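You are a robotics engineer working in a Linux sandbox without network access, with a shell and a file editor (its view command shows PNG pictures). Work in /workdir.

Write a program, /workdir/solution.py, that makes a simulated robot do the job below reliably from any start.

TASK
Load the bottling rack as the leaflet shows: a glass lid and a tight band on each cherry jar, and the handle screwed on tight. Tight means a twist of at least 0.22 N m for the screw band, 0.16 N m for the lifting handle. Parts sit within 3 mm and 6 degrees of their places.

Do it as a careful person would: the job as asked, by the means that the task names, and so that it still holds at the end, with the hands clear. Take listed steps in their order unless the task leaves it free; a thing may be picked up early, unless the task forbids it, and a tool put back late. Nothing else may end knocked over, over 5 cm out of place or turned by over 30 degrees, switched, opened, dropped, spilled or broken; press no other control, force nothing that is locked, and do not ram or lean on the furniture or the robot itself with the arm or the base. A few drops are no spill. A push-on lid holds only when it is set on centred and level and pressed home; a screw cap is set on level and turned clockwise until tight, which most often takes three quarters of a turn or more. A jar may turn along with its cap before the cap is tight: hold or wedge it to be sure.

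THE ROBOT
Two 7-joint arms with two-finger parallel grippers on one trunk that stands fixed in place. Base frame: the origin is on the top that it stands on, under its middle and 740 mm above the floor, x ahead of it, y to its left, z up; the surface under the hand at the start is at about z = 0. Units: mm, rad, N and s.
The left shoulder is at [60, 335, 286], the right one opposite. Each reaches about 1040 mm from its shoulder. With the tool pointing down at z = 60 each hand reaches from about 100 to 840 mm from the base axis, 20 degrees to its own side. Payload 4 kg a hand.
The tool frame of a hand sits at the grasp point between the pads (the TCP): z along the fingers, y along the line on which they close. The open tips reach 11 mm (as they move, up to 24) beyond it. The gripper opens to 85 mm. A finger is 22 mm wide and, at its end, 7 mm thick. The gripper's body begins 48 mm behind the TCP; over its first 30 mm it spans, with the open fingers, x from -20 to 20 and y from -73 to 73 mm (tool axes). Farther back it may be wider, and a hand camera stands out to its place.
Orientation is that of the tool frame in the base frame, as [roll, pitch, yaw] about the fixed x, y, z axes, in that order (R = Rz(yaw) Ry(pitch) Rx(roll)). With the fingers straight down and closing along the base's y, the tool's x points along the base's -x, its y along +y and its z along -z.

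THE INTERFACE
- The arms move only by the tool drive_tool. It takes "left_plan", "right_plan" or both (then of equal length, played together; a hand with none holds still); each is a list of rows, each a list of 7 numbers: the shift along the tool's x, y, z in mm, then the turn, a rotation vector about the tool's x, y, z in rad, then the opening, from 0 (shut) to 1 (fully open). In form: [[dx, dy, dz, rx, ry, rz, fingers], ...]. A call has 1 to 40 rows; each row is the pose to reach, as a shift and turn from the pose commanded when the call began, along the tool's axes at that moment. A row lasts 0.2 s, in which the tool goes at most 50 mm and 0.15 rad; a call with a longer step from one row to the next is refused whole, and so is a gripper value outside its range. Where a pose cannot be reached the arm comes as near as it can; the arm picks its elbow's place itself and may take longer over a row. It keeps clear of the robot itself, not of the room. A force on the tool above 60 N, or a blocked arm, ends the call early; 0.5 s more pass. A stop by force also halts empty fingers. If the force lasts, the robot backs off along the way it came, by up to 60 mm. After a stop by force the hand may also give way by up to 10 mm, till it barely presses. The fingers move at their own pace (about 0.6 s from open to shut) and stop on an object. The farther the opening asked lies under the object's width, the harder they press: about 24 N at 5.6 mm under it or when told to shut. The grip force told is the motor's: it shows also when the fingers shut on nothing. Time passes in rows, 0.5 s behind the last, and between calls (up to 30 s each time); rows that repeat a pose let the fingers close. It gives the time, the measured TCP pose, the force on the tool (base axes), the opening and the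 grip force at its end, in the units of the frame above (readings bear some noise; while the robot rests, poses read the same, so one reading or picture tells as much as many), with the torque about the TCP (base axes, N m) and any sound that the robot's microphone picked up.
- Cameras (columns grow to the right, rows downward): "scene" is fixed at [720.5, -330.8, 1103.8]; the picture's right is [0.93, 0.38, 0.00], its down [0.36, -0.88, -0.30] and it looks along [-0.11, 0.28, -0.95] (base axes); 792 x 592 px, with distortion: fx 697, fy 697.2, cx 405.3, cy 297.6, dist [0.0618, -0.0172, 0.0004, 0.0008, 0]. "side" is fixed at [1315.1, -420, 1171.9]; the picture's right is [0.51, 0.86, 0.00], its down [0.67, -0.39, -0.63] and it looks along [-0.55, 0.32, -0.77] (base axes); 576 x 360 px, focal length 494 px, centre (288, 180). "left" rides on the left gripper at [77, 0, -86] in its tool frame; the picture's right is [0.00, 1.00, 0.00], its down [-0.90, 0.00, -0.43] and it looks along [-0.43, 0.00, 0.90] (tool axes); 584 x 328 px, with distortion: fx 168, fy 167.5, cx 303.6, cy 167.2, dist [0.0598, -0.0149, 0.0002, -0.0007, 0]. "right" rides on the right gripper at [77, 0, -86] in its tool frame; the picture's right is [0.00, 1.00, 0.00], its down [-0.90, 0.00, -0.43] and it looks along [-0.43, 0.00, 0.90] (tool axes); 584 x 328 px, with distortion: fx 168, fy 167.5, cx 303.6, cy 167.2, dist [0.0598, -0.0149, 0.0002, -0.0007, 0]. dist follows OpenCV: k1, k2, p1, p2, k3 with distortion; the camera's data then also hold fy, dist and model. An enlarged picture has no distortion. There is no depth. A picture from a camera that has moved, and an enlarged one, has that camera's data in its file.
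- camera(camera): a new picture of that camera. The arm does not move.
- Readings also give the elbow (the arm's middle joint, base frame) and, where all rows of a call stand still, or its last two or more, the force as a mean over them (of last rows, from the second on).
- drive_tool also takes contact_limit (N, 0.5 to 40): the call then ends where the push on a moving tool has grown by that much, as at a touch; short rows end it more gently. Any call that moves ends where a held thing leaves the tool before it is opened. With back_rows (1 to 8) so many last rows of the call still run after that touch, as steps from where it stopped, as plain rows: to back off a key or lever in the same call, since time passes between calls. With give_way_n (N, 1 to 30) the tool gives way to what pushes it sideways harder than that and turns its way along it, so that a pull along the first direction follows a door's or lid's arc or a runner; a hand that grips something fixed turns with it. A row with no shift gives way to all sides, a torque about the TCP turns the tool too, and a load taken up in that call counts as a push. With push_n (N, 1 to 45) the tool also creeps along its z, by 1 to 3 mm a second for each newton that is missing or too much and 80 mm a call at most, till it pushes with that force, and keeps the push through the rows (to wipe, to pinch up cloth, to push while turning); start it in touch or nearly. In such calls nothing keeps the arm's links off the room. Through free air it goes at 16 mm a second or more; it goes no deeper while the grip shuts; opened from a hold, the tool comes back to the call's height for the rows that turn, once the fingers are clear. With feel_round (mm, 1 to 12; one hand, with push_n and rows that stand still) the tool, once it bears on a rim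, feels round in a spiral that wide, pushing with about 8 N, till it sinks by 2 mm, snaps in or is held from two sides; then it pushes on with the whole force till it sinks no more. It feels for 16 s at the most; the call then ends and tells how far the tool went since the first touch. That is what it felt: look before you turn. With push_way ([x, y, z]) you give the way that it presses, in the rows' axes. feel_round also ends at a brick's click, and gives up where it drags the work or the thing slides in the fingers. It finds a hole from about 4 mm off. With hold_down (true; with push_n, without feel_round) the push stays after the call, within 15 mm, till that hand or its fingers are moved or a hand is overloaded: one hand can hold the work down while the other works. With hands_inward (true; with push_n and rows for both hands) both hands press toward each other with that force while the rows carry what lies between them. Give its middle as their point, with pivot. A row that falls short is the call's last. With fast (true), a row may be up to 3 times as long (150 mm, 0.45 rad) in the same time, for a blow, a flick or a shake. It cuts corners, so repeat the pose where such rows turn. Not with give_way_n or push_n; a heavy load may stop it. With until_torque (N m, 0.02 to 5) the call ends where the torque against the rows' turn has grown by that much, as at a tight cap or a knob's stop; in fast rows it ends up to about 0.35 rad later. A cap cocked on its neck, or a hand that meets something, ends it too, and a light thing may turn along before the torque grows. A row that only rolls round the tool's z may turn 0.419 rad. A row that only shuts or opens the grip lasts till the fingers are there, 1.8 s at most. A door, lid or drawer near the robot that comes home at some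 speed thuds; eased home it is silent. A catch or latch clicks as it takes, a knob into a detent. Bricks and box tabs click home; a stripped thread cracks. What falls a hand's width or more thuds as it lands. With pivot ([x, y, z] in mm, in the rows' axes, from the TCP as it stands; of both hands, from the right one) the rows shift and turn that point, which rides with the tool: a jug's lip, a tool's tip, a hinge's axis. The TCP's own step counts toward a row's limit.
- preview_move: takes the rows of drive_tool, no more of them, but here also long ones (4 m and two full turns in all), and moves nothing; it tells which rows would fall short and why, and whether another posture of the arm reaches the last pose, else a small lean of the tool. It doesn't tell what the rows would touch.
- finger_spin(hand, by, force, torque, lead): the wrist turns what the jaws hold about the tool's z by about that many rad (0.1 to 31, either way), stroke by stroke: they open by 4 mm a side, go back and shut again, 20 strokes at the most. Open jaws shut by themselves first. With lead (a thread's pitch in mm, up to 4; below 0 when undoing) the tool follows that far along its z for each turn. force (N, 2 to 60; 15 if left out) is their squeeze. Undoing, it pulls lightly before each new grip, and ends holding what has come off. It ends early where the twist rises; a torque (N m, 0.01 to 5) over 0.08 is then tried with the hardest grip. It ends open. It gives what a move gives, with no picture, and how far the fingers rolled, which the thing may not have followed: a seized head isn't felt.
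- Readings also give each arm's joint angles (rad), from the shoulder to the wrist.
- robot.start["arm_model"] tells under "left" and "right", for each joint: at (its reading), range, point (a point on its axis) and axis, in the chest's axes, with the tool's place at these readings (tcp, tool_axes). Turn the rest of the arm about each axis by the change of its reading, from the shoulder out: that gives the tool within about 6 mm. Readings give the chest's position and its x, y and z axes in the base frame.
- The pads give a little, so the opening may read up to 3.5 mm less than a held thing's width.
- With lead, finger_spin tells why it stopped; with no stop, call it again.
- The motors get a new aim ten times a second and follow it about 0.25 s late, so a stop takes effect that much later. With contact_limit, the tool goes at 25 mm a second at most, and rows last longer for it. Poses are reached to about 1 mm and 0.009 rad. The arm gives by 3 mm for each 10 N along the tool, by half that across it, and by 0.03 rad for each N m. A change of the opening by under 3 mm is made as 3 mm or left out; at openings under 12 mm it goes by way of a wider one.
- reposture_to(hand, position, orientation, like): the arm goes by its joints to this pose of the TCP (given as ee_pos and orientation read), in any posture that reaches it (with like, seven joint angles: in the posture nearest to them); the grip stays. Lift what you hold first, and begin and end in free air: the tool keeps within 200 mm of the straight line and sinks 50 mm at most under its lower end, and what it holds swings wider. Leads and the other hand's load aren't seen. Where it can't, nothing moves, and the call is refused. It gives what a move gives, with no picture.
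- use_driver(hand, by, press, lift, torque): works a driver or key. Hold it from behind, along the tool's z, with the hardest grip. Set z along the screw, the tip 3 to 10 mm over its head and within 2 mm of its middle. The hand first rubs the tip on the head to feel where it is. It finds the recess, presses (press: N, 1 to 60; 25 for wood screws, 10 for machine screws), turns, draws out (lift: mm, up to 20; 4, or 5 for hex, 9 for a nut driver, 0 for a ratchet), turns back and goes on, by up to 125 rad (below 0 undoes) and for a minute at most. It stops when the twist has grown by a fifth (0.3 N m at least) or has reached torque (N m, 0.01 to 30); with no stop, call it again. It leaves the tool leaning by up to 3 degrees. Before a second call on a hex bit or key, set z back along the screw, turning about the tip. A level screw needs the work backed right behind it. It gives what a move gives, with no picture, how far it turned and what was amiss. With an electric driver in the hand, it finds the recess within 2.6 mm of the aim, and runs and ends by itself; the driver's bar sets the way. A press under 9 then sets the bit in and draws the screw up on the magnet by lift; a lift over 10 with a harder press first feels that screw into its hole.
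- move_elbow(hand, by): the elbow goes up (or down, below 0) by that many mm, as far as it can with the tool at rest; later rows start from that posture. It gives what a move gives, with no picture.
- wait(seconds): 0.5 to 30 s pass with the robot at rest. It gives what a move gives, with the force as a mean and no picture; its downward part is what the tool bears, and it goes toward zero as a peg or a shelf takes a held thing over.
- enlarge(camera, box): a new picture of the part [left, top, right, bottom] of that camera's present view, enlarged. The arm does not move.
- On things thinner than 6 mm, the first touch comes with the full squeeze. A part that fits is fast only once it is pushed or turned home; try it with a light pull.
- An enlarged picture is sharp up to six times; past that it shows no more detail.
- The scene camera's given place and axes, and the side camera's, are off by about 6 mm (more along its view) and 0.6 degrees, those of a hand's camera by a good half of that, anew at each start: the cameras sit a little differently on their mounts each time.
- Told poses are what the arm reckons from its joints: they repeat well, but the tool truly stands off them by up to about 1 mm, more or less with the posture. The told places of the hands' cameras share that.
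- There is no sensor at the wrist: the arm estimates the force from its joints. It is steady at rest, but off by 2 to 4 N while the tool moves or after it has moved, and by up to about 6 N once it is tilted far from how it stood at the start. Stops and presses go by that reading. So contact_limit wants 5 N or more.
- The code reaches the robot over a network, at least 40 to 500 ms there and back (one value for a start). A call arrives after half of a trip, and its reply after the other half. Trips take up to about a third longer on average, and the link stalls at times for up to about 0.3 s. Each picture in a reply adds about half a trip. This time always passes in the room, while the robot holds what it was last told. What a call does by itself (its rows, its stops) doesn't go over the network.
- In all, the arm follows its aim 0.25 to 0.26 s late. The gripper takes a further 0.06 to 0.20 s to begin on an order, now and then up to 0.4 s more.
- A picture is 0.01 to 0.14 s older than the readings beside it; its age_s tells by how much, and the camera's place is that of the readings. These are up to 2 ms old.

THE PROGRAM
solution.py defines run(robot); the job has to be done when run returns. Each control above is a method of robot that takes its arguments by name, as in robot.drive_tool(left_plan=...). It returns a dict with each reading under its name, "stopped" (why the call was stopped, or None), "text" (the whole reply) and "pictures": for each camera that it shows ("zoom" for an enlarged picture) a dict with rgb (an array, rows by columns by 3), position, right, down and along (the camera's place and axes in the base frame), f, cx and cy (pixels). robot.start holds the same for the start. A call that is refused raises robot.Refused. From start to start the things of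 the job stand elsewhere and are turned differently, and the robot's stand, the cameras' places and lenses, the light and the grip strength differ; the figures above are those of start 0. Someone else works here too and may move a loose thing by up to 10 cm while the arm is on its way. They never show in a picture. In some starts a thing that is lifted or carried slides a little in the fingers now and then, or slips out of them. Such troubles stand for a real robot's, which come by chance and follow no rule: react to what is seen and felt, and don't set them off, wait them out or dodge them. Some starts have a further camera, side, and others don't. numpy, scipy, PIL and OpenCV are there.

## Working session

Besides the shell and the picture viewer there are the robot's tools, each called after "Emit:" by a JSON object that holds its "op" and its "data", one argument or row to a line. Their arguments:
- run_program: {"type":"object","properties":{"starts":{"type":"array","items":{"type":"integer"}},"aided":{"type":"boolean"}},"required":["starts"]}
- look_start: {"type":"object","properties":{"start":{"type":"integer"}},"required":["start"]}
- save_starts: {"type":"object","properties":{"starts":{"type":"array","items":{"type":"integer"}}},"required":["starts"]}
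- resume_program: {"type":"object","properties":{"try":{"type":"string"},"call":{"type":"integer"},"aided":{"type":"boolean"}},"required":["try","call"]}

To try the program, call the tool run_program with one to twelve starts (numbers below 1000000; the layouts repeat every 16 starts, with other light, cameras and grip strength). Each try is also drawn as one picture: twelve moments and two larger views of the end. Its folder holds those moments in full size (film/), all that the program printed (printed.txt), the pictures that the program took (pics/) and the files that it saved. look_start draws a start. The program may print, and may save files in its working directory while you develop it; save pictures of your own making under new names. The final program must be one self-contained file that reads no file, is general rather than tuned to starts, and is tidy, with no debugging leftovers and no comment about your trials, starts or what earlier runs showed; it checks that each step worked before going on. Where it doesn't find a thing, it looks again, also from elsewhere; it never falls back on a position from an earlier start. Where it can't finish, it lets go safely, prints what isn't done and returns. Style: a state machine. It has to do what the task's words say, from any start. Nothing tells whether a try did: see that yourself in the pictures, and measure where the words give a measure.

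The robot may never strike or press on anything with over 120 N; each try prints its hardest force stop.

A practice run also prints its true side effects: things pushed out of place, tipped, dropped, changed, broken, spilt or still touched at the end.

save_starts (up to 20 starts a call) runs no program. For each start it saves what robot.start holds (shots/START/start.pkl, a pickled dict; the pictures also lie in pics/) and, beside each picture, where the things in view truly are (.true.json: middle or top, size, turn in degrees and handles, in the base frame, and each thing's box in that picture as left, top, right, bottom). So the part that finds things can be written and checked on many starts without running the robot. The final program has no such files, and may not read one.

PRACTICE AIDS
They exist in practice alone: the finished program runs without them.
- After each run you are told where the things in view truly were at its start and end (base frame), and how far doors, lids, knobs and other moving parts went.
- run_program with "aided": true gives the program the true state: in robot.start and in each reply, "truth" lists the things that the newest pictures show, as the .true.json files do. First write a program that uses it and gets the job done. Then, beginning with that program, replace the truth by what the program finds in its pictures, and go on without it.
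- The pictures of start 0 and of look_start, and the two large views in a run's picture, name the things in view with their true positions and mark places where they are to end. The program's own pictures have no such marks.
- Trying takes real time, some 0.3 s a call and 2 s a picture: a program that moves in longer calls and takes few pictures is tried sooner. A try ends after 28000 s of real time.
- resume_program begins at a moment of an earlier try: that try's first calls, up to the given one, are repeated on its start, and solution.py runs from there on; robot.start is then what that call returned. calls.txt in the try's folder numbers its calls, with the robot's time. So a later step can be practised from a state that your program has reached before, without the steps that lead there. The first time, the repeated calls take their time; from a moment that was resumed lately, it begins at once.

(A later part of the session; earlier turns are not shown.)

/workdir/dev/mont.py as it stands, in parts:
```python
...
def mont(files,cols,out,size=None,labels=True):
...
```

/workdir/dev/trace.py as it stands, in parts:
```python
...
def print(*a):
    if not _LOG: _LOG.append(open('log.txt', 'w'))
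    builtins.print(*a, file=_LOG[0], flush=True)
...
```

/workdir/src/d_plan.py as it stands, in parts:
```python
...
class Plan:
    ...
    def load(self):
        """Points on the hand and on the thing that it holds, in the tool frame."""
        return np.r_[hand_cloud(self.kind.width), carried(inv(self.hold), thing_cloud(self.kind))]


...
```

```bash
cd /workdir; cat src/d_plan.py
```

```text
# ------------------------------------------------------------------------------- planning

PLAY = 12           # the fingers open this much wider than a thing
LIFT = 16           # a thing is raised this far before it travels
HOVER = 9           # and stops this far over its seat
FIRST_TURN = 0.9    # takes a screwed part into its thread
FLAT = np.radians(3.5)
RACK_FEET = corners((-70, 70), (-70, 70), (0,))


@dataclass
class Plan:
    """How one thing is taken and where it is set down."""
    arm: Arm
    thing: Thing
    hold: np.ndarray            # the tool's pose in the thing's frame
    goal: np.ndarray = None     # the thing's pose when it is set down
    place: int = None           # on the rack; None for a free spot
    cost: float = 0.0

    @property
    def kind(self):
        return self.thing.kind

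    @property
    def grasp(self):
        return self.thing.pose @ self.hold

    @property
    def release(self):
        return self.goal @ self.hold

    @property
    def hover(self):
        rise = HOVER if self.place is None else HOVER + self.kind.entry - self.kind.seat
        return self.goal @ shift(z=rise) @ self.hold

    @property
    def load(self):
        """Points on the hand and on the thing that it holds, in the tool frame."""
        return np.r_[hand_cloud(self.kind.width), carried(inv(self.hold), thing_cloud(self.kind))]


def hold_on(kind, angle, pitch=0.0):
    """The tool's pose in a thing's frame, for a heading and a lean about the line of closing."""
    tip = max(kind.tip, 4 + 11 * abs(np.sin(pitch)))
    return (turn(z=angle + (np.pi / 2 if kind is RACK else 0)) @ shift(z=tip) @ turn(y=pitch)
            @ FLIP @ shift(z=-finger_reach(kind.width)))


def drawn_back(tool, kind):
    """The pose behind a grasp from which the hand's camera has the whole thing before it."""
    return tool @ shift(z=-(kind.height - kind.tip + 45))


def headings(kind):
    return np.arange(kind.sides) * TAU / kind.sides


def spread(items, cost, count, alike):
    """The cheapest items, no two of them alike."""
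    chosen = []
    for item in sorted(items, key=cost):
        if len(chosen) < count and not any(alike(item, other) for other in chosen):
            chosen.append(item)
    return chosen


def best_spots(spots):
    return spread(spots, lambda spot: spot[0], 5, lambda a, b: apart(a[1], b[1]) < 40)


class Planner:
    """Chooses the arm, the grasp, the place and the way."""

    def __init__(self, world, arms):
        self.world, self.arms = world, arms

    def terrain(self, without=None):
        return Terrain([thing for thing in self.world.things() if thing is not without])

    def travel(self, arm, joints, goal, terrain, load=None):
        """The way to a tool pose and the joint angles at its end, or None for both."""
        start = arm.forward(joints)[0]
        roll = arm.roll_between(joints, start, goal)
        if load is None:
            hand = np.r_[hand_cloud(FULL_OPENING), hand_cloud(55), hand_cloud(20)[::3]]
            path = terrain.route(arm, hand, start, goal, roll, gap=25, step=45)
        else:
            path = terrain.route(arm, load, start, goal, roll, gap=11, step=30)
        joints = arm.follow(joints, path)
        return (None, None) if joints is None else (path, joints)

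    def hand_cost(self, arm, tool, kind, terrain):
        """A cost for taking or leaving a thing at a tool pose."""
        back = drawn_back(tool, kind)
        strain = arm.strain(tool, back)
        if strain == np.inf:
            return strain
        between = shift(*(back[:3, 3] - tool[:3, 3]) / 3) @ tool
        cloud = np.r_[hand_cloud(kind.width), hand_cloud(kind.width + PLAY)]
        return strain + terrain.crowding(cloud, (tool, between, back))

    def grasps(self, thing, terrain, pitches):
        """Plans without a goal, one for each way to take the thing."""
        plans = []
        for arm, angle, pitch in itertools.product(self.arms, headings(thing.kind), pitches):
            plan = Plan(arm, thing, hold_on(thing.kind, angle, pitch))
            plan.cost = self.hand_cost(arm, plan.grasp, thing.kind, terrain)
            if plan.cost < np.inf:
                roll = arm.roll_between(arm.joints, arm.pose, plan.grasp)
                wound = abs(roll - arm.roll_sign * arm.joints[6])
                plan.cost += (3 * abs(pitch) + 1.5 * tilt(plan.grasp @ FLIP) + 0.4 * abs(roll)
                              + max(0, wound - 2) + (1.5 if arm.resting else 0))
                plans.append(plan)
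        return spread(plans, lambda plan: plan.cost, 16, lambda a, b: a.arm is b.arm and norm(
            rotation_vector(inv(a.hold) @ b.hold)) < 0.33)

    def with_goal(self, plan, goal, place, terrain):
        """The plan completed by a goal."""
        plan = Plan(plan.arm, plan.thing, plan.hold, goal, place, plan.cost)
        roll = wrapped(heading(plan.release) - heading(plan.grasp))
        tool = plan.release if place is None else plan.hover
        plan.cost += 0.6 * abs(roll) + self.hand_cost(plan.arm, tool, plan.kind, terrain)
        return plan

    def carry(self, plan, joints, terrain):
        """The way from a grasp to the hover over the goal, if the arm can finish from there."""
        arm = plan.arm
        lifted = shift(z=LIFT) @ arm.forward(joints)[0]
        joints = arm.follow(joints, [lifted])
        if joints is None:
            return None
        path, joints = self.travel(arm, joints, plan.hover, terrain, plan.load)
        if path is None:
            return None
        screwed = plan.kind.pitch and plan.place is not None
        last = plan.release @ turn(z=FIRST_TURN if screwed else 0)
        if arm.follow(joints, [plan.release, last, drawn_back(last, plan.kind)]) is None:
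            return None
        return [lifted, *path]

    def first_feasible(self, plans, terrain):
        """The cheapest plan that the arm can carry out from where it is."""
        surroundings = self.terrain()
        arrivals = {}
        for plan in sorted((p for p in plans if p.cost < np.inf), key=lambda p: p.cost)[:120]:
            arm, key = plan.arm, id(plan.hold)
            if key not in arrivals:
                way, joints = self.travel(arm, arm.joints, drawn_back(plan.grasp, plan.kind),
                                          surroundings)
                arrivals[key] = way, arm.follow(joints, [plan.grasp]) if way else None
            way, joints = arrivals[key]
            onward = self.carry(plan, joints, terrain) if joints is not None else None
            if onward and arm.can_follow([*way, plan.grasp, *onward, plan.release]):
                return plan
        return None

    def fitting(self, thing, places):
        """A plan that takes a flat-lying part straight to a place on the rack."""
        if tilt(thing.pose) > FLAT:
            return None
        kind, terrain = thing.kind, self.terrain(without=thing)
        grasps = self.grasps(thing, terrain, [0.0])
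        seats = {place: self.world.seat(place, kind.seat) for place in places}
        angles = headings(kind)[::max(1, kind.sides // 8)]
        for place in sorted(places, key=lambda place: -apart(seats[place], thing.pose)):
            plan = self.first_feasible(
                [self.with_goal(grasp, seats[place] @ turn(z=angle), place, terrain)
                 for grasp in grasps for angle in angles], terrain)
            if plan:
                return plan
        return None

    def board_spots(self, border, spacing):
        grid = corners(*(np.arange(border - half, half - border + 1, spacing)
                         for half in BOARD_HALF), (BOARD.height,))
        return [upright(point) for point in carried(self.world.board.pose, grid)]

    def free_spots(self, thing, places):
        """Clear, flat spots on the board from which the part can be taken to the rack."""
        world, kind = self.world, thing.kind
        others = [other for other in world.things() if other not in (thing, world.board)]
        terrain = Terrain(others)
        seats = [world.seat(place, kind.seat) @ hold_on(kind, 0) for place in places]
        spots = []
        disc = np.concatenate([ring(radius, 5, 24) for radius in (0, 12, 24, kind.radius + 8)])
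        for spot in self.board_spots(40, 15):
            tool = spot @ hold_on(kind, 0)
            strain = min(arm.strain(tool, drawn_back(tool, kind)) + min(map(arm.strain, seats))
                         for arm in self.arms)
            cost = terrain.crowding(disc, [spot])
            if cost + strain < np.inf and apart(spot, thing.pose) > 30:
                spots.append((2 * (cost + strain) + apart(spot, thing.pose) / 60
                              + apart(spot, world.rack.pose) / 150, spot))
        return best_spots(spots)

    def rack_spots(self):
        """Clear spots on the board where the rack stands on all its feet."""
        world, rack = self.world, self.world.rack
        terrain = Terrain([thing for thing in world.things() if thing not in (rack, world.board)])
        plate = corners(*[np.linspace(-84, 84, 15)] * 2, (5,))
        spots = []
        for spot in self.board_spots(88, 10):
            spot = spot @ turn(z=heading(rack.pose))
            cost = terrain.crowding(plate, [spot])
            if cost < np.inf and world.inside_board(carried(spot, RACK_FEET)).min() > 8:
                spots.append((cost + apart(spot, rack.pose) / 30, spot))
        return best_spots(spots)

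    def rack_is_firm(self):
        """Whether the rack has all its feet on the board, or lies wholly beside it."""
        world, pose = self.world, self.world.rack.pose
        return tilt(pose) < np.radians(2) and (
            world.inside_board(carried(pose, RACK_FEET)).min() > 0
            or world.inside_board(carried(pose, thing_cloud(RACK))).max() < 0)

    def settings(self, grasp, spots, terrain):
        """Plans that set a grasped thing on the spots; a lid or band may drop the last bit."""
        kind, plans = grasp.kind, []
        pitch = -rotation_vector(inv(hold_on(kind, heading(grasp.hold))) @ grasp.hold)[1]
        for (cost, spot), share in itertools.product(spots, (0, 0.5, 1)):
            rest = np.clip(-share * pitch, -0.35, 0.35)
            if share and (abs(pitch) < 0.1 or kind not in (LID, BAND)):
                continue
            for roll in (0,) if kind is RACK else (0, -0.7, 0.7):
                goal = (upright(spot[:3, 3], heading(grasp.thing.pose) + roll)
                        @ turn(z=heading(grasp.hold)) @ turn(y=rest) @ turn(z=-heading(grasp.hold)))
                low = carried(goal, thing_cloud(kind))[:, 2].min()
                plan = self.with_goal(grasp, shift(z=spot[2, 3] - low) @ goal, None, terrain)
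                plan.cost += cost + 4 * abs(rest)
                plans.append(plan)
        return plans

    def staging(self, thing, places):
        """A plan that moves a thing to a spot where it lies flat and in good reach."""
        terrain = self.terrain(without=thing)
        spots = self.rack_spots() if thing.kind is RACK else self.free_spots(thing, places)
        pitches = np.radians([0] if thing.kind is RACK else np.arange(-50, 51, 10))
        return self.first_feasible(
            [plan for grasp in self.grasps(thing, terrain, pitches)
             for plan in self.settings(grasp, spots, terrain)], terrain)
```

```bash
cd /workdir; cat src/e_job.py
```

```text
# ------------------------------------------------------------------------------- the job

class State(Enum):
    SURVEY = auto()
    CHOOSE = auto()
    APPROACH = auto()
    GRASP = auto()
    CARRY = auto()
    SET_DOWN = auto()
    TIGHTEN = auto()
    LET_GO = auto()
    RECOVER = auto()
    INSPECT = auto()
    FINISH = auto()


class Job:
    """The state machine: each state is a method that gives the next state."""
    SETBACKS = 30
    MOVES = 70

    def __init__(self, robot):
        self.link = Link(robot)
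        self.arms = [Arm(self.link, side) for side in ("right", "left")]
        self.world = World()
        self.planner = Planner(self.world, self.arms)
        self.eyes = Eyes(self.link, self.world)
        self.plan = None
        self.holding = False
        self.count = Counter()

    def run(self):
        state = State.SURVEY
        while state is not State.FINISH:
            try:
                state = getattr(self, state.name.lower())()
            except Setback as setback:
                print(f"{state.name.lower()}: {setback}")
                self.count["setbacks"] += 1
                state = State.RECOVER
            if self.count["setbacks"] > self.SETBACKS or self.count["moves"] > self.MOVES:
                state = State.FINISH
        self.finish()

    # Moves that several states share.

    def go(self, arm, goal, opening=None):
        """Take the empty hand to a pose."""
        path, _ = self.planner.travel(arm, arm.joints, goal, self.planner.terrain())
        if path is None:
            raise Setback(f"the {arm.side} arm has no way to its next pose")
        arm.move(path, opening=opening)

    def park(self, arm):
        """Take an empty hand aside and bring its arm into the rest posture."""
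        if arm.resting:
            return
        pose, terrain = arm.pose, self.planner.terrain()
        inward = arm.shoulder[:2] + (pose[:2, 3] - arm.shoulder[:2]) * 400 / norm(
            pose[:2, 3] - arm.shoulder[:2])
        for goal in (arm.rest, upright((*inward, arm.rest[2, 3]), heading(pose)) @ FLIP):
            path, _ = self.planner.travel(arm, arm.joints, goal, terrain)
            if path and arm.can_follow(path):
                arm.move(path, opening=FULL_OPENING)
                break
        else:
            arm.move([shift(z=max(0, arm.rest[2, 3] - pose[2, 3])) @ pose])
        if not arm.resting:
            arm.reset_posture()

    def take_turn(self, arm):
        """Clear the table for one arm."""
        for other in self.arms:
            if other is not arm:
                self.park(other)

    def views(self, arm, point, height, angles):
        """Take the hand in turn to those poses over a point that it can reach."""
        bearing = np.arctan2(*(point[:2] - arm.shoulder[:2])[::-1])
        for angle in angles:
            goal = upright((*point[:2], height), bearing + angle) @ FLIP @ shift(x=-25)
            path, _ = self.planner.travel(arm, arm.joints, goal, self.planner.terrain())
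            if path and arm.can_follow(path):
                arm.move(path, opening=FULL_OPENING)
                yield

    def calibrate(self, arm):
        """Find how the hand's camera sits, from views of the rack all round."""
        self.take_turn(arm)
        views = self.views(arm, self.world.rack.pose[:3, 3], 190, (-1.9, 0.0, 1.9))
        if not self.eyes.calibrate(arm, views):
            raise Setback(f"the {arm.side} hand's camera doesn't find the rack")

    def check_hold(self):
        if abs(self.plan.arm.width - self.plan.kind.width + 0.5) > 3.5:
            raise Setback(f"the {self.plan.kind.name} is not in the fingers")

    # The states.

    def survey(self):
        """With both arms aside, find everything on the table."""
        for arm in self.arms:
            if self.world.rack is None and arm.pose[2, 3] < arm.rest[2, 3] - 40:
                arm.move([shift(z=arm.rest[2, 3] - arm.pose[2, 3]) @ arm.pose])
            self.park(arm)
        self.eyes.survey()
        return State.CHOOSE

    def choose(self):
        """Plan the next move that the leaflet asks for."""
        world, planner = self.world, self.planner
        kind, places = world.next_step()
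        if kind is None:
            return State.INSPECT
        if not any(world.stacks) and not planner.rack_is_firm():
            self.plan = planner.staging(world.rack, [])
            if self.plan:
                return State.APPROACH
        busy = [arm for arm in self.arms if not arm.resting]
        parts = [thing for thing in world.loose if thing.kind is kind]
        parts.sort(key=lambda thing: apart(thing.pose, world.rack.pose) + sum(
            min(200, 100 * arm.strain(thing.pose @ hold_on(kind, 0))) for arm in busy))
        for thing in parts:
            self.plan = planner.fitting(thing, places) or planner.staging(thing, places)
            if self.plan:
                return State.APPROACH
        raise Setback(f"no {kind.name} can be reached" if parts else f"no {kind.name} is in sight")

    def approach(self):
        """Go before the thing and look where exactly it is."""
        plan, arm = self.plan, self.plan.arm
        if not self.eyes.calibrated(arm):
            self.calibrate(arm)
            return State.CHOOSE
        self.count["moves"] += 1
        self.take_turn(arm)
        self.go(arm, drawn_back(plan.grasp, plan.kind), opening=plan.kind.width + PLAY)
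        planned, was_flat = plan.grasp, tilt(plan.thing.pose) <= FLAT
        self.eyes.look_at(arm, plan.thing)
        terrain = self.planner.terrain(without=plan.thing)
        if (norm(plan.grasp[:3, 3] - planned[:3, 3]) > 20 or tilt(inv(planned) @ plan.grasp) > 0.2
                or was_flat != (tilt(plan.thing.pose) <= FLAT)
                or self.planner.hand_cost(arm, plan.grasp, plan.kind, terrain) == np.inf):
            return State.CHOOSE
        return State.GRASP

    def grasp(self):
        plan, arm = self.plan, self.plan.arm
        over = plan.grasp @ shift(z=-(plan.kind.height - plan.kind.tip + 8))
        arm.move([over], step=25)
        for _ in range(2):
            left = arm.feel_to(plan.grasp, 9)
            if left < 2:
                break
        else:
            raise Setback(f"the fingers met something {left:.0f} mm before the grasp")
        arm.grip(0)
        self.check_hold()
        self.holding = True
        return State.CARRY

    def carry(self):
        plan, arm = self.plan, self.plan.arm
        path = self.planner.carry(plan, arm.joints, self.planner.terrain(without=plan.thing))
        if path is None:
            raise Setback(f"there is no way to carry the {plan.kind.name}")
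        arm.move(path, step=30)
        self.check_hold()
        return State.SET_DOWN

    def aim(self):
        """Look how the thing sits in the hand and where its seat is, and hover over that."""
        plan, arm = self.plan, self.plan.arm
        for _ in range(3):
            plan.hold = self.eyes.look_in_hand(arm, plan.kind, plan.hold)
            if plan.place is not None:
                seat = self.eyes.look_at_seat(arm, plan.kind, plan.hold, plan.place)
                angle = heading(arm.pose @ inv(plan.hold)) - heading(seat)
                if plan.kind in (JAR, HANDLE):
                    angle -= wrapped(angle, TAU / plan.kind.sides)
                plan.goal = seat @ turn(z=angle)
            error = inv(arm.pose) @ plan.hover
            arm.move([plan.hover], step=15)
            self.check_hold()
            if plan.place is None or norm(error[:3, 3]) < 5 and tilt(error) < 0.06:
                return

    def set_down(self):
        """Lower the thing till it bears, and make sure that it went in."""
        plan, arm = self.plan, self.plan.arm
        for _ in range(3):
            self.aim()
            if plan.place is None:
                arm.feel_to(shift(z=-4) @ plan.release, 12 if plan.kind is RACK else 7)
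                return State.LET_GO
            for limit in (8, 8, 12):
                proud = arm.feel_to(plan.goal @ shift(z=-5) @ plan.hold, limit) - 5
                if proud < 2:
                    break
            self.check_hold()
            if proud < 2.5:
                return State.TIGHTEN if plan.kind.pitch else State.LET_GO
            print(f"the {plan.kind.name} stands {proud:.0f} mm proud of its seat")
            arm.move([plan.hover], step=15)
        raise Setback(f"the {plan.kind.name} doesn't go into its seat")

    def regrip(self, axis, turned):
        """Open, roll back as far as the wrist goes and take the part again, centred."""
        plan, arm, kind = self.plan, self.plan.arm, self.plan.kind
        arm.grip(FULL_OPENING if kind is HANDLE else kind.width + PLAY)
        depth = min(kind.pitch * turned / TAU, kind.seat - kind.home)
        angle = heading(inv(axis) @ arm.pose)
        centred = axis @ shift(z=-depth) @ hold_on(kind, angle)
        arm.move([centred])
        back = arm.room_to_roll(-1)
        if kind is HANDLE:
            back -= back % np.pi
        if back:
            arm.roll(-back)
        arm.move([centred @ turn(z=-back)])
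        arm.grip(0)
        self.check_hold()

    def tighten(self):
        """Turn a band or the handle clockwise, stroke by stroke, till it is tight."""
        plan, arm, kind = self.plan, self.plan.arm, self.plan.kind
        axis, start = plan.goal, arm.pose
        arm.move([axis @ shift(z=-kind.pitch * angle / TAU) @ turn(z=-angle) @ inv(axis) @ start
                  for angle in np.linspace(0, FIRST_TURN, 8)[1:]])
        self.holding = False
        self.world.loose.remove(plan.thing)
        self.world.stacks[plan.place].append(kind)
        turned = FIRST_TURN
        free_run = (kind.seat - kind.home) / kind.pitch * TAU - 0.7
        while turned < free_run:
            self.regrip(axis, turned)
            stroke = min(arm.room_to_roll(1), free_run - turned + 0.01)
            if stroke < 0.01:
                raise Setback("the wrist has no room to turn")
            turned += arm.roll(stroke, kind.pitch)[0]
        tight = self.twist_band() if kind is BAND else self.twist_handle(axis, turned)
        if not tight:
            raise Setback(f"the {kind.name} doesn't come tight")
        return State.LET_GO

    def twist_band(self):
        arm = self.plan.arm
        for _ in range(2):
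            reply = self.link.call("finger_spin", hand=arm.side, by=5.0, force=30, torque=0.33,
                                   lead=1.5)
            arm.opening = min(arm.width / FULL_OPENING, 1.0)
            if "rose to the torque" in (reply["stopped"] or ""):
                return True
        return False

    def twist_handle(self, axis, turned):
        arm, limit = self.plan.arm, turned + 2 * TAU
        while turned < limit:
            if arm.room_to_roll(1) < 1.2:
                self.regrip(axis, turned)
            slack = arm.twist
            angle, stopped = arm.roll(min(arm.room_to_roll(1) - 0.3, 2), HANDLE.pitch, rate=0.07,
                                      until_torque=0.4)
            turned += angle
            for _ in range(5 if stopped else 0):
                if arm.twist - slack > 0.5 and arm.twist > 0.45:
                    return True
                turned += arm.roll(0.03)[0]
        return False

    def let_go(self):
        """Open, draw back and look whether the thing stands as it should."""
        plan, arm, world = self.plan, self.plan.arm, self.world
        plan.thing.pose = arm.pose @ inv(plan.hold)
        arm.grip(plan.kind.width + PLAY)
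        self.holding = False
        arm.move([drawn_back(arm.pose, plan.kind)], step=25)
        if plan.place is None:
            position = plan.thing.pose[:3, 3]
            plan.thing.pose = upright((*position[:2], world.ground(position)),
                                      heading(plan.thing.pose))
            self.eyes.look_at(arm, plan.thing)
            return State.CHOOSE
        if plan.thing in world.loose:
            world.loose.remove(plan.thing)
            world.stacks[plan.place].append(plan.kind)
        if not self.eyes.sits_right(arm, plan.place):
            world.stacks[plan.place].pop()
            world.loose.append(plan.thing)
            raise Setback(f"the {plan.kind.name} doesn't sit in its place")
        return State.CHOOSE

    def recover(self):
        """Put down what is held, free the hand and look at everything anew."""
        plan, self.plan = self.plan, None
        if plan:
            arm = plan.arm
            if self.holding and arm.width > plan.kind.width - 4:
                arm.feel_to(shift(z=-130) @ arm.pose, 8)
            self.holding = False
            if arm.width < plan.kind.width + PLAY - 3:
                arm.grip(plan.kind.width + PLAY)
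            arm.move([drawn_back(arm.pose, plan.kind)], step=25)
        return State.SURVEY

    def inspect(self):
        """With the hands clear, look the whole rack over."""
        for arm in self.arms:
            self.park(arm)
        self.eyes.survey()
        return State.FINISH if self.world.next_step()[0] is None else State.CHOOSE

    def finish(self):
        kind, places = self.world.next_step()
        print("The rack is loaded." if kind is None else f"Not done: {len(places)} x {kind.name}")


def run(robot):
    Job(robot).run()
```

```bash
cd /workdir; cat dev/truth_eyes.py dev/build.sh dev/trace.py dev/vis.py dev/mont.py dev/fk.sh; ls runs; ls runs/012_start0 | head; ls runs/012_start0/pics | wc -l
```

```text
# ---- development only: eyes that read the truth, and record the pictures that real eyes would take
import pickle, builtins, time as _time
NAMES = {'cherry jar': JAR, 'glass seal lid': LID, 'screw band': BAND, 'lifting handle': HANDLE,
         'bottling rack': RACK, 'bottling board': BOARD, 'bottling rack leaflet': LEAFLET}
RECORD = []


def true_things(truth):
    out = []
    board = [t for t in truth if t['name'] == 'bottling board']
    if board:
        true_things.board = upright((*board[0]['centre'][:2], 0), np.radians(board[0]['yaw']))
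    B = true_things.board
    for t in truth:
        kind = NAMES.get(t['name'])
        if kind is None: continue
        c = np.array(t['centre'], float)
        if 'pose' in t:
            out.append(Thing(kind, t['pose'].copy())); continue
        if kind in (BOARD, LEAFLET):
            out.append(Thing(kind, upright((c[0], c[1], 0), np.radians(t['yaw'])))); continue
        l = carried(inv(B), c)[:2]; k = np.argmax(np.abs(l) - BOARD_HALF)
        o = B[:3, k] * np.sign(l[k]); ax = np.cross(UP, o) * np.radians(t['tilt'] if t['tilt'] > 1 else 0)
        R = turn(*ax); yaw = np.radians(t['yaw'])
        xs = [(R @ turn(z=a))[:2, 0] for a in yaw + np.linspace(-.3, .3, 61)]
        a = yaw + np.linspace(-.3, .3, 61)[np.argmin([abs(wrapped(np.arctan2(x[1], x[0]) - yaw)) for x in xs])]
        if kind in (LID, BAND): a = heading(B)
        P = shift(*c) @ R @ turn(z=a) @ shift(z=-kind.height / 2)
        if t['tilt'] <= 1:
            for z in (0, 10):
                if abs(P[2, 3] - z) < 1.1: P[2, 3] = z
        out.append(Thing(kind, P))
    return out


class Eyes:
    def __init__(self, link, world):
        self.link, self.world = link, world
        self.done = set(); self.first = link.robot.start['pictures']
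        for t in true_things(link.robot.start['truth']):
            if t.kind is BOARD: world.board = t
            if t.kind is LEAFLET: world.leaflet = t

    def zoom(self, cam, P, half, tag, arm=None, **meta):
        c = self.first[cam]
        if arm is not None:
            T = arm.pose; pos = carried(T, (77, 0, -86)); ax = np.array([[0, 1, 0], [-.9025, 0, -.431], [-.431, 0, .9025]]) @ T[:3, :3].T
        else:
            pos = c['position']; ax = np.array([c['right'], c['down'], c['along']])
        q = ax @ (np.array(P) - pos); x = q[:2] / q[2]; r2 = x @ x; k = c.get('dist', [0, 0]); x = x * (1 + k[0] * r2 + k[1] * r2 * r2)
        u = c['f'] * x + [c['cx'], c['cy']]; H, W = c['rgb'].shape[:2]; hh = min(max(half * c['f'] / q[2], H / 12), H / 2); hw = hh * W / H
        u = np.clip(u, [hw, hh], [W - hw, H - hh])
        r = self.link.call('enlarge', camera=cam, box=[int(round(b)) for b in (u[0] - hw, u[1] - hh, u[0] + hw, u[1] + hh)])
        self.note(r, 'zoom', cam, tag, arm, **meta)

    def note(self, r, key, cam, tag, arm, **meta):
        pic = r['pictures'].get(key)
        if pic is not None:
            RECORD.append(dict(tag=tag, cam=cam, t=self.link.readings['t'], truth=self.link.readings['truth'], pic={k: v for k, v in pic.items() if k != 'rgb'},
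                               tool=None if arm is None else arm.pose, width=None if arm is None else arm.width, stacks=[[k.name for k in s] for s in self.world.stacks], **meta))
            pickle.dump(RECORD, open('record.pkl', 'wb'))

    def things(self):
        return true_things(self.link.readings['truth'])

    def survey(self):
        w = self.world
        self.note(self.link.call('camera', camera='scene'), 'scene', 'scene', 'survey', None)
        T = self.things()
        for t in T:
            if t.kind is BOARD: w.board = t
            if t.kind is LEAFLET: w.leaflet = t
            if t.kind is RACK: w.rack = t
        if w.leaflet is None:
            w.leaflet = Thing(LEAFLET, w.board.pose @ shift(370, 274))
        for x in (-300, 0, 300):
            for y in (-110, 110):
                self.zoom('scene', carried(w.board.pose, (x, y, 10)), 170, 'tile')
        parts = [t for t in T if t.kind in (JAR, LID, BAND, HANDLE)]
        w.stacks = [[] for _ in PLACES]
        for place in range(5):
            for kind in (LAYERS if place < 4 else [HANDLE]):
                m = [t for t in parts if t.kind is kind and norm((inv(w.seat(place, kind.home)) @ t.pose)[:3, 3]) < 3.5]
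                if not m: break
                w.stacks[place].append(kind); parts.remove(m[0])
        w.loose = parts

    def calibrated(self, arm): return arm.side in self.done

    def calibrate(self, arm, views):
        for _ in views:
            self.zoom(arm.side, carried(self.world.rack.pose, (0, 0, 10)), 120, 'calib', arm)
        self.done.add(arm.side); return True

    def nearest(self, kind, pose, within):
        m = sorted([t for t in self.things() if t.kind is kind], key=lambda t: norm(t.pose[:3, 3] - pose[:3, 3]))
        if not m or norm(m[0].pose[:3, 3] - pose[:3, 3]) > within: raise Setback(f'the {kind.name} is not where it was')
        P = m[0].pose
        if kind in (LID, BAND): return P @ turn(z=heading(pose) - heading(P))
        d = heading(pose) - heading(P)
        return P @ turn(z=d - wrapped(d, TAU / kind.sides))

    def look_at(self, arm, thing):
        k = thing.kind
        self.zoom(arm.side, carried(thing.pose, (0, 0, k.height / 2)), {JAR: 70, HANDLE: 80, RACK: 110}.get(k, 55), 'look', arm, kind=k.name, guess=thing.pose.copy())
        thing.pose = self.nearest(k, thing.pose, 30)

    def look_in_hand(self, arm, kind, hold):
        P = arm.pose @ inv(hold)
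        self.zoom(arm.side, carried(P, (0, 0, kind.height * .55)), {JAR: 55, HANDLE: 70, RACK: 100}.get(kind, 42), 'held', arm, kind=kind.name, guess=P)
        Q = self.nearest(kind, P, 25)
        d = (inv(arm.pose) @ shift(*(carried(Q, (0, 0, kind.height / 2)) - carried(P, (0, 0, kind.height / 2)))) @ arm.pose)[:3, 3]
        if norm(d) > 2: print('   in hand shift', d.round(1), 'tilt', np.degrees(tilt(Q)).round(), np.degrees(tilt(P)).round())
        return hold @ shift(-d[0], 0, -d[2]) if norm(d) > 1.2 else hold

    def look_at_seat(self, arm, kind, hold, place):
        w = self.world
        self.zoom(arm.side, w.seat(place, kind.seat * .7)[:3, 3], 100, 'seat', arm, kind=kind.name, place=place, hold=hold)
        w.rack.pose = self.nearest(RACK, w.rack.pose, 40)
        return w.seat(place, kind.seat)

    def sits_right(self, arm, place):
        w = self.world; kind = w.stacks[place][-1]
        self.zoom(arm.side, w.seat(place, kind.home + kind.height / 2)[:3, 3], 75, 'placed', arm, kind=kind.name, place=place)
        w.rack.pose = self.nearest(RACK, w.rack.pose, 40)
        d = inv(w.seat(place, kind.home)) @ self.nearest(kind, w.seat(place, kind.home), 60)
        print('   placed', kind.name, d[:3, 3].round(1), 'tilt %.0f yaw %.0f' % (np.degrees(tilt(d)), np.degrees(heading(d))))
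        return norm(d[:3, 3]) < 3

#!/bin/bash
cd /workdir
case $1 in
 truth) cat src/a_base.py dev/truth_eyes.py src/c_motion.py src/d_plan.py src/e_job.py dev/trace.py > solution.py;;
 dev) cat src/a_base.py src/b_vision.py src/b_eyes.py src/c_motion.py src/d_plan.py src/e_job.py dev/trace.py dev/record.py > solution.py;;
 final) cat src/a_base.py src/b_vision.py src/b_eyes.py src/c_motion.py src/d_plan.py src/e_job.py > solution.py;;
esac
python3 -m py_compile solution.py && wc -l solution.py

# ---- development only: tracing
import builtins, time as _time, traceback
_LOG = []
def print(*a):
    if not _LOG: _LOG.append(open('log.txt', 'w'))
    builtins.print(*a, file=_LOG[0], flush=True)
def _traced(name):
    f = getattr(Job, name)
    def g(self, *a, **k):
        c = _time.process_time(); t = self.link.readings['t']
        try:
            return f(self, *a, **k)
        finally:
            p = self.plan
            s = ''
            if p and name == 'choose':
                s = '%s %s at %s tilt %.0f -> %s %s pitch %.0f cost %.1f' % (p.arm.side, p.kind.name, p.thing.pose[:3, 3].round(), np.degrees(tilt(p.thing.pose)), p.place, p.goal[:3, 3].round(), np.degrees(tilt(p.hold @ FLIP)), p.cost)
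            elif p: s = 'z %.1f w %.1f F %s Tz %.2f q %s' % (p.arm.pose[2, 3], p.arm.width, p.arm.reading('wrist_force').round(), p.arm.twist, p.arm.joints.round(1))
            print('[%.0f +%.0f cpu %.1f] %s' % (t, self.link.readings['t'] - t, _time.process_time() - c, name), s)
    setattr(Job, name, g)
for _s in State:
    _traced(_s.name.lower())
_call = Link.call
def _logged(self, name, **k):
    r = _call(self, name, **k)
    for l in r.get('text', '').split('\n'):
        if l.startswith('sound') or 'thud' in l or 'crack' in l or 'click' in l or 'out of reach' in l or (name == 'preview_move' and 'short' in l) or l.startswith('fingers rolled'):
            print('    |', name, l[:200])
    if r.get('stopped') and 'as much as was asked' not in r['stopped']: print('    |', name, 'stopped:', r['stopped'])
    if 'truth' in r: _watch(self, r['truth'])
    return r
_seen = {}
def _watch(link, truth):
    tools = [np.array(link.readings[s + '_ee_pos']) for s in ('left', 'right')]
    for t in truth:
        old = _seen.get(t['name'], [])
        c = np.array(t['centre'])
        if _seen.get('init') and min([norm(c - o) for o in old] + [999]) > 6 and min(norm(c - p) for p in tools) > 75:
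            print('    * t %.0f' % link.readings['t'], t['name'], 'now at', t['centre'], 'tilt', t['tilt'], 'tools', [p.round() for p in tools])
        _seen.setdefault(t['name'], []).append(c) if min([norm(c - o) for o in old] + [999]) > 1 else None
    _seen['init'] = True
Link.call = _logged
_run = run
def run(robot):
    np.set_printoptions(suppress=True, linewidth=200)
    try:
        _run(robot)
    except Exception:
        print(traceback.format_exc()); builtins.print('CRASH')
    builtins.print(open('log.txt').read().strip().split('\n')[-2][:100])
import cv2,numpy as np,json
def load(path):
    c=json.load(open(path+'.json')); c={k:(np.array(v) if isinstance(v,list) else v) for k,v in c.items()}
    c['rgb']=cv2.imread(path+'.png')[:,:,::-1].copy(); return c
def proj(c,P):
    q=(np.asarray(P,float)-c['position'])@np.array([c['right'],c['down'],c['along']]).T
    x=q[...,:2]/q[...,2:]; 
    if 'dist' in c:
        r2=(x**2).sum(-1,keepdims=True); k=c['dist']; x=x*(1+k[0]*r2+k[1]*r2*r2)
    return x*[c['f'],c.get('fy',c['f'])]+[c['cx'],c['cy']]
def ortho(c,O,ex,ey,xr,yr,s,tick=10,grid=False):
    xs=np.arange(xr[0],xr[1],1/s); ys=np.arange(yr[1],yr[0],-1/s)
    P=np.array(O)+xs[None,:,None]*np.array(ex)+ys[:,None,None]*np.array(ey)
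    u=proj(c,P).astype(np.float32)-0.5
    im=cv2.remap(c['rgb'][:,:,::-1].copy(),u[...,0],u[...,1],cv2.INTER_CUBIC)
    if tick:
        ov=im.copy()
        for v in range(int(np.ceil(xr[0]/tick))*tick,int(xr[1]),tick):
            k=int(round((v-xr[0])*s)); cv2.line(ov,(k,0),(k,im.shape[0] if grid else 8),(255,0,255),1); cv2.putText(im,str(v),(k+1,20),0,0.35,(255,0,255),1)
        for v in range(int(np.ceil(yr[0]/tick))*tick,int(yr[1]),tick):
            k=int(round((yr[1]-v)*s)); cv2.line(ov,(0,k),(im.shape[1] if grid else 8,k),(255,0,255),1); cv2.putText(im,str(v),(10,k-1),0,0.35,(255,0,255),1)
        im=cv2.addWeighted(im,0.65,ov,0.35,0)
    return im
import cv2,numpy as np,sys
def mont(files,cols,out,size=None,labels=True):
    ims=[cv2.imread(f) if isinstance(f,str) else f for f in files]
    if size: ims=[cv2.resize(i,(size,int(i.shape[0]*size/i.shape[1])),interpolation=cv2.INTER_AREA if size<i.shape[1] else cv2.INTER_CUBIC) for i in ims]
    H=max(i.shape[0] for i in ims);W=max(i.shape[1] for i in ims)
    ims=[cv2.copyMakeBorder(i,0,H-i.shape[0],0,W-i.shape[1],0) for i in ims]
    if labels:
        for i,f in zip(ims,files):
            if isinstance(f,str): cv2.putText(i,f.split('/')[-1][:-4],(3,12),0,0.45,(255,0,255),1)
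    while len(ims)%cols: ims.append(ims[0]*0)
    cv2.imwrite(out,np.vstack([np.hstack(ims[k:k+cols]) for k in range(0,len(ims),cols)]))
if __name__=='__main__':
    mont(sys.argv[4:],int(sys.argv[1]),sys.argv[3],int(sys.argv[2]) or None)
#!/bin/bash
cd /workdir; echo "$@" | tr ' ' '\n' | OMP_NUM_THREADS=1 xargs -P2 -n1 python3 dev/fake.py 2>&1 | paste - - | sort -k1.1,1.0 | cut -c1-200
002_start0
004_start10
005_start26
006_start26
006_start42
006_start58
007_start10
008_start106
008_start26
008_start42
008_start58
008_start74
008_start90
009_start26
009_start42
009_start58
010_start0
010_start11
010_start15
010_start3
010_start8
010_start9
011_start15
012_start0
012_start11
012_start15
012_start3
012_start4
012_start5
012_start8
012_start9
calls.txt
film
film.png
log.txt
pics
printed.txt
record.pkl
solution.py
176
```

```bash
cd /workdir; ls shots | head -40 | tr '\n' ' '; ls shots/0 shots/0/pics; ls runs/012_start0/pics | head -30 | tr '\n' ' '; cat runs/012_start0/pics/$(ls runs/012_start0/pics | grep zoom.json | head -1); python3 - <<'E'
import pickle
R=pickle.load(open('/workdir/runs/012_start0/record.pkl','rb'))
print(len(R),[(i,r['tag'],r.get('kind')) for i,r in enumerate(R)][:30])
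print(R[0]['pic']); print(R[10]['pic']); print(R[0]['truth'][:3])
s=pickle.load(open('/workdir/shots/0/start.pkl','rb'))
print(s.keys()); print({k:v for k,v in s['pictures']['scene'].items() if k!='rgb'}); print({k:v for k,v in s['pictures']['left'].items() if k!='rgb'})
E
```

```text
0 1 10 11 12 13 14 15 16 17 18 19 2 20 21 22 23 24 25 26 27 28 29 3 30 31 4 5 6 7 8 9 shots/0:
pics
start.pkl

shots/0/pics:
000_left.json
000_left.png
000_left.true.json
000_right.json
000_right.png
000_right.true.json
000_scene.json
000_scene.png
000_scene.true.json
000_side.json
000_side.png
000_side.true.json
000_left.json 000_left.png 000_right.json 000_right.png 000_scene.json 000_scene.png 000_side.json 000_side.png 013_scene.json 013_scene.png 014_zoom.json 014_zoom.png 015_zoom.json 015_zoom.png 016_zoom.json 016_zoom.png 017_zoom.json 017_zoom.png 018_zoom.json 018_zoom.png 019_zoom.json 019_zoom.png 024_zoom.json 024_zoom.png 028_zoom.json 028_zoom.png 032_zoom.json 032_zoom.png 035_zoom.json 035_zoom.png {"position": [720.5, -330.8, 1103.8], "right": [0.9267, 0.3758, 0.0], "down": [0.3589, -0.8849, -0.2968], "along": [-0.1115, 0.2751, -0.9549], "f": 2025.3, "cx": 1163.9, "cy": 400.9, "age_s": 0.029}84 [(0, 'survey', None), (1, 'tile', None), (2, 'tile', None), (3, 'tile', None), (4, 'tile', None), (5, 'tile', None), (6, 'tile', None), (7, 'calib', None), (8, 'calib', None), (9, 'calib', None), (10, 'look', 'jar'), (11, 'held', 'jar'), (12, 'seat', 'jar'), (13, 'placed', 'jar'), (14, 'look', 'jar'), (15, 'held', 'jar'), (16, 'seat', 'jar'), (17, 'placed', 'jar'), (18, 'look', 'jar'), (19, 'held', 'jar'), (20, 'seat', 'jar'), (21, 'placed', 'jar'), (22, 'calib', None), (23, 'calib', None), (24, 'calib', None), (25, 'look', 'jar'), (26, 'held', 'jar'), (27, 'seat', 'jar'), (28, 'placed',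 'jar'), (29, 'look', 'lid')]
{'position': array([ 720.5, -330.8, 1103.8]), 'right': array([0.9267, 0.3758, 0.    ]), 'down': array([ 0.3589, -0.8849, -0.2968]), 'along': array([-0.1115,  0.2751, -0.9549]), 'f': 697.0, 'cx': 405.3, 'cy': 297.6, 'fy': 697.2, 'dist': array([ 0.0618, -0.0172,  0.0004,  0.0008,  0.    ]), 'model': 'radial', 'age_s': 0.022}
{'position': array([351.9, 147.9, 235.9]), 'right': array([ 7.886e-01,  6.149e-01, -6.000e-04]), 'down': array([ 0.5568, -0.7137,  0.4248]), 'along': array([ 0.2608, -0.3353, -0.9053]), 'f': 475.9, 'cx': 293.1, 'cy': 189.2, 'age_s': 0.042}
[{'name': 'bottling rack', 'centre': [430.0, -44.0, 22.0], 'size': [160.0, 160.0, 24.0], 'yaw': 0.0, 'tilt': 0, 'foot_top_z': [10.0, 34.0]}, {'name': 'cherry jar', 'centre': [107.0, 71.0, 46.0], 'size': [58.0, 50.0, 72.0], 'yaw': 56.0, 'tilt': 0, 'foot_top_z': [10.0, 82.0]}, {'name': 'glass seal lid', 'centre': [509.0, 102.0, 17.0], 'size': [43.0, 43.0, 14.0], 'yaw': 84.0, 'tilt': 0, 'foot_top_z': [10.0, 24.0]}]
dict_keys(['stopped', 'text', 't', 'left_ee_pos', 'left_orientation', 'left_wrist_force', 'left_ft_torque', 'left_grip_width', 'left_gripper_force', 'left_joint angles', 'left_elbow', 'right_ee_pos', 'right_orientation', 'right_wrist_force', 'right_ft_torque', 'right_grip_width', 'right_gripper_force', 'right_joint angles', 'right_elbow', 'chest position', 'chest axes', 'pictures', 'arm_model'])
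{'position': array([ 720.5, -330.8, 1103.8]), 'right': array([0.9267, 0.3758, 0.    ]), 'down': array([ 0.3589, -0.8849, -0.2968]), 'along': array([-0.1115,  0.2751, -0.9549]), 'f': 697.0, 'cx': 405.3, 'cy': 297.6, 'fy': 697.2, 'dist': array([ 0.0618, -0.0172,  0.0004,  0.0008,  0.    ]), 'model': 'radial', 'age_s': 0.029}
{'position': array([362.1, 139.6, 397.6]), 'right': array([-1.e-03,  1.e+00,  3.e-04]), 'down': array([9.024e-01, 8.000e-04, 4.310e-01]), 'along': array([ 4.310e-01,  8.000e-04, -9.024e-01]), 'f': 168.0, 'cx': 303.6, 'cy': 167.2, 'fy': 167.5, 'dist': array([ 0.0598, -0.0149,  0.0002, -0.0007,  0.    ]), 'model': 'radial', 'age_s': 0.043}
```

```bash
cd /workdir; python3 dev/mont.py 4 480 /tmp/m.png $(for s in 0 1 2 3 4 5 6 7 8 9 10 11; do ls shots/$s/pics/*scene.png; done)
```

```text
(no output)
```

View /tmp/m.png

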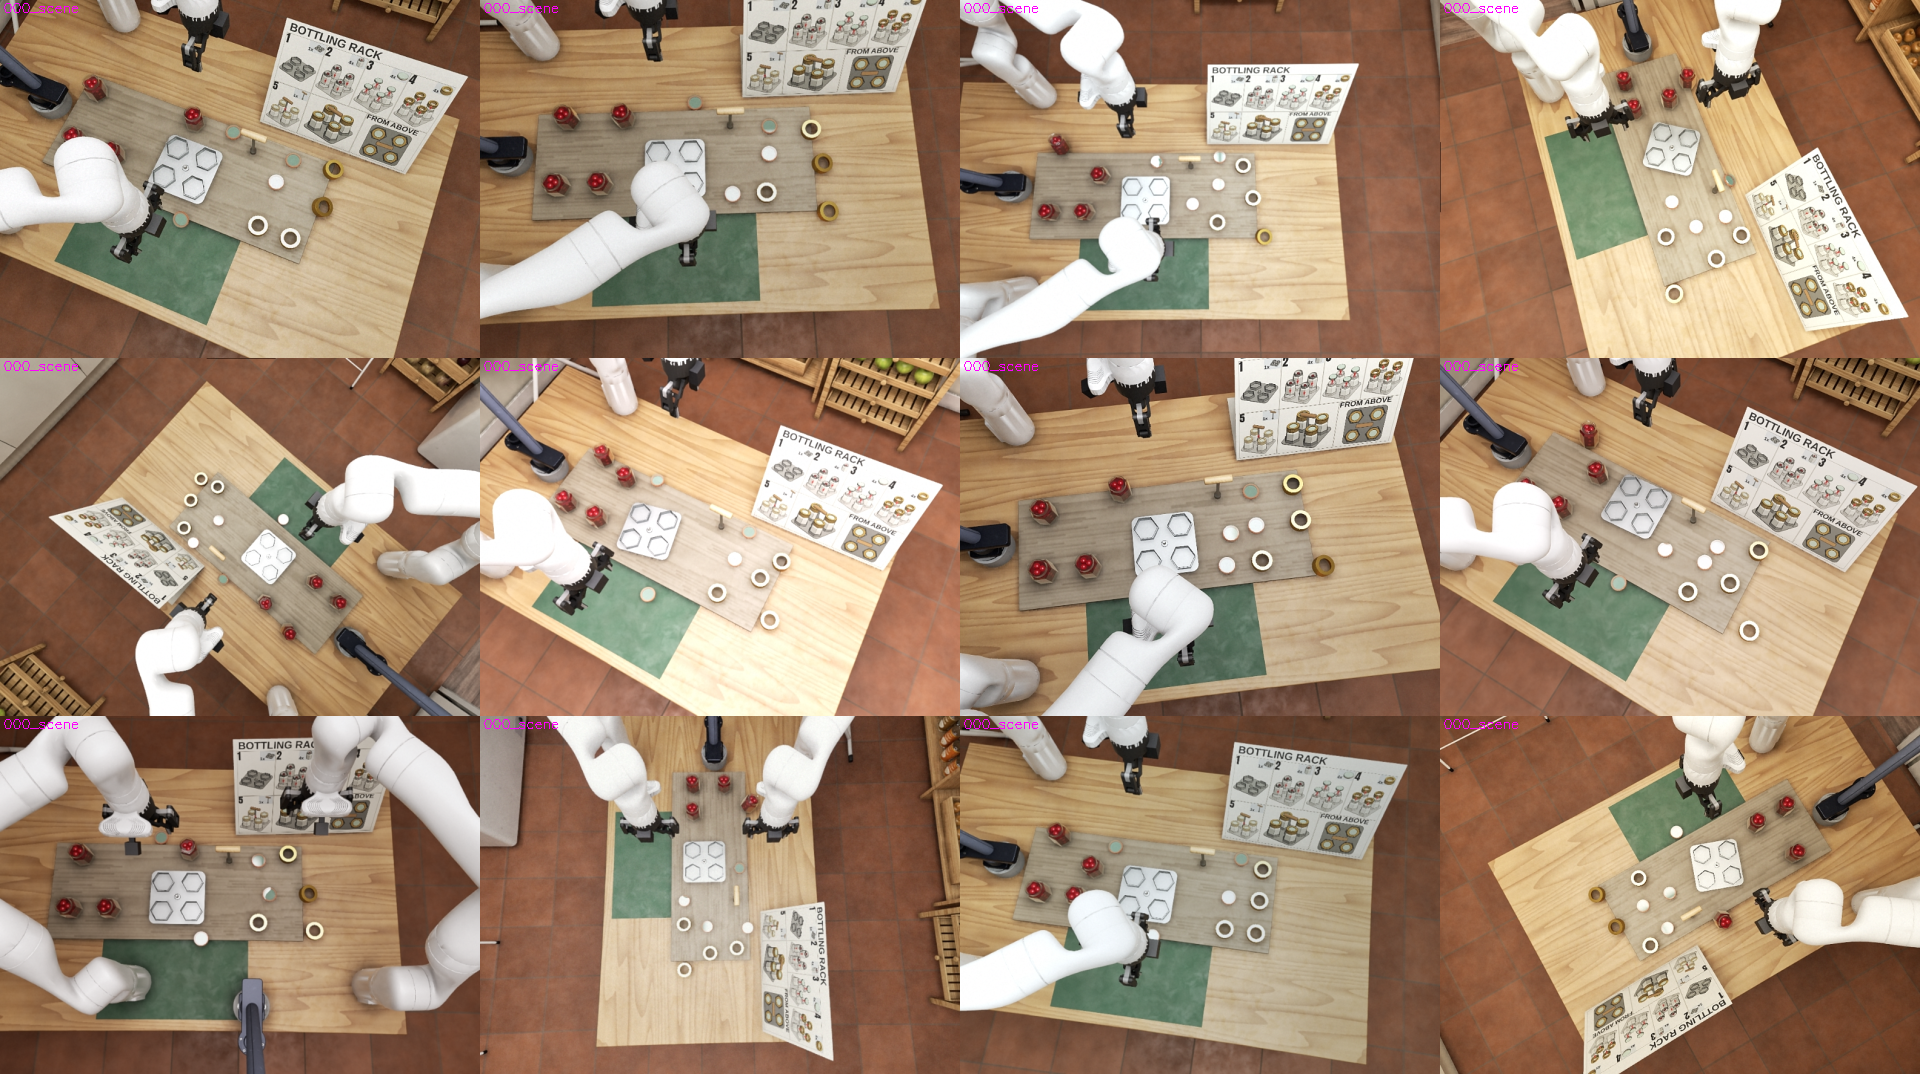

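```bash
cd /workdir; cat > dev/data.py <<'E'
"""Access to the recorded pictures."""
import pickle, glob, json, cv2, numpy as np
def records(run):
    R = pickle.load(open(f'/workdir/runs/{run}/record.pkl', 'rb'))
    files = sorted((f for f in glob.glob(f'/workdir/runs/{run}/pics/*.png') if not f.split('/')[-1].startswith('000_')), key=lambda f: int(f.split('/')[-1].split('_')[0]))
    assert len(files) == len(R), (len(files), len(R))
    for r, f in zip(R, files):
        r['file'] = f; r['run'] = run
    return R
def pic(r):
    return dict(r['pic'], rgb=cv2.imread(r['file'])[:, :, ::-1].copy())
RUNS = ['012_start%d' % s for s in (0, 3, 4, 5, 8, 9, 11, 15)]
E
python3 - <<'E'
import sys; sys.path.insert(0,'/workdir/dev')
from data import *; from mont import mont
R=records('012_start0')
sel=[r for r in R if r['tag'] in('calib',)][:1]
for k in ('jar','lid','band','handle'):
    for t in ('look','held','seat','placed'):
        c=[r for r in R if r['tag']==t and r.get('kind')==k]; sel.append(c[min(2,len(c)-1)])
mont([r['file'] for r in sel[1:]],4,'/tmp/m.png',480)
print([len(records(x)) for x in RUNS])
E
```

```text
[84, 89, 87, 81, 81, 95, 230, 114]
```

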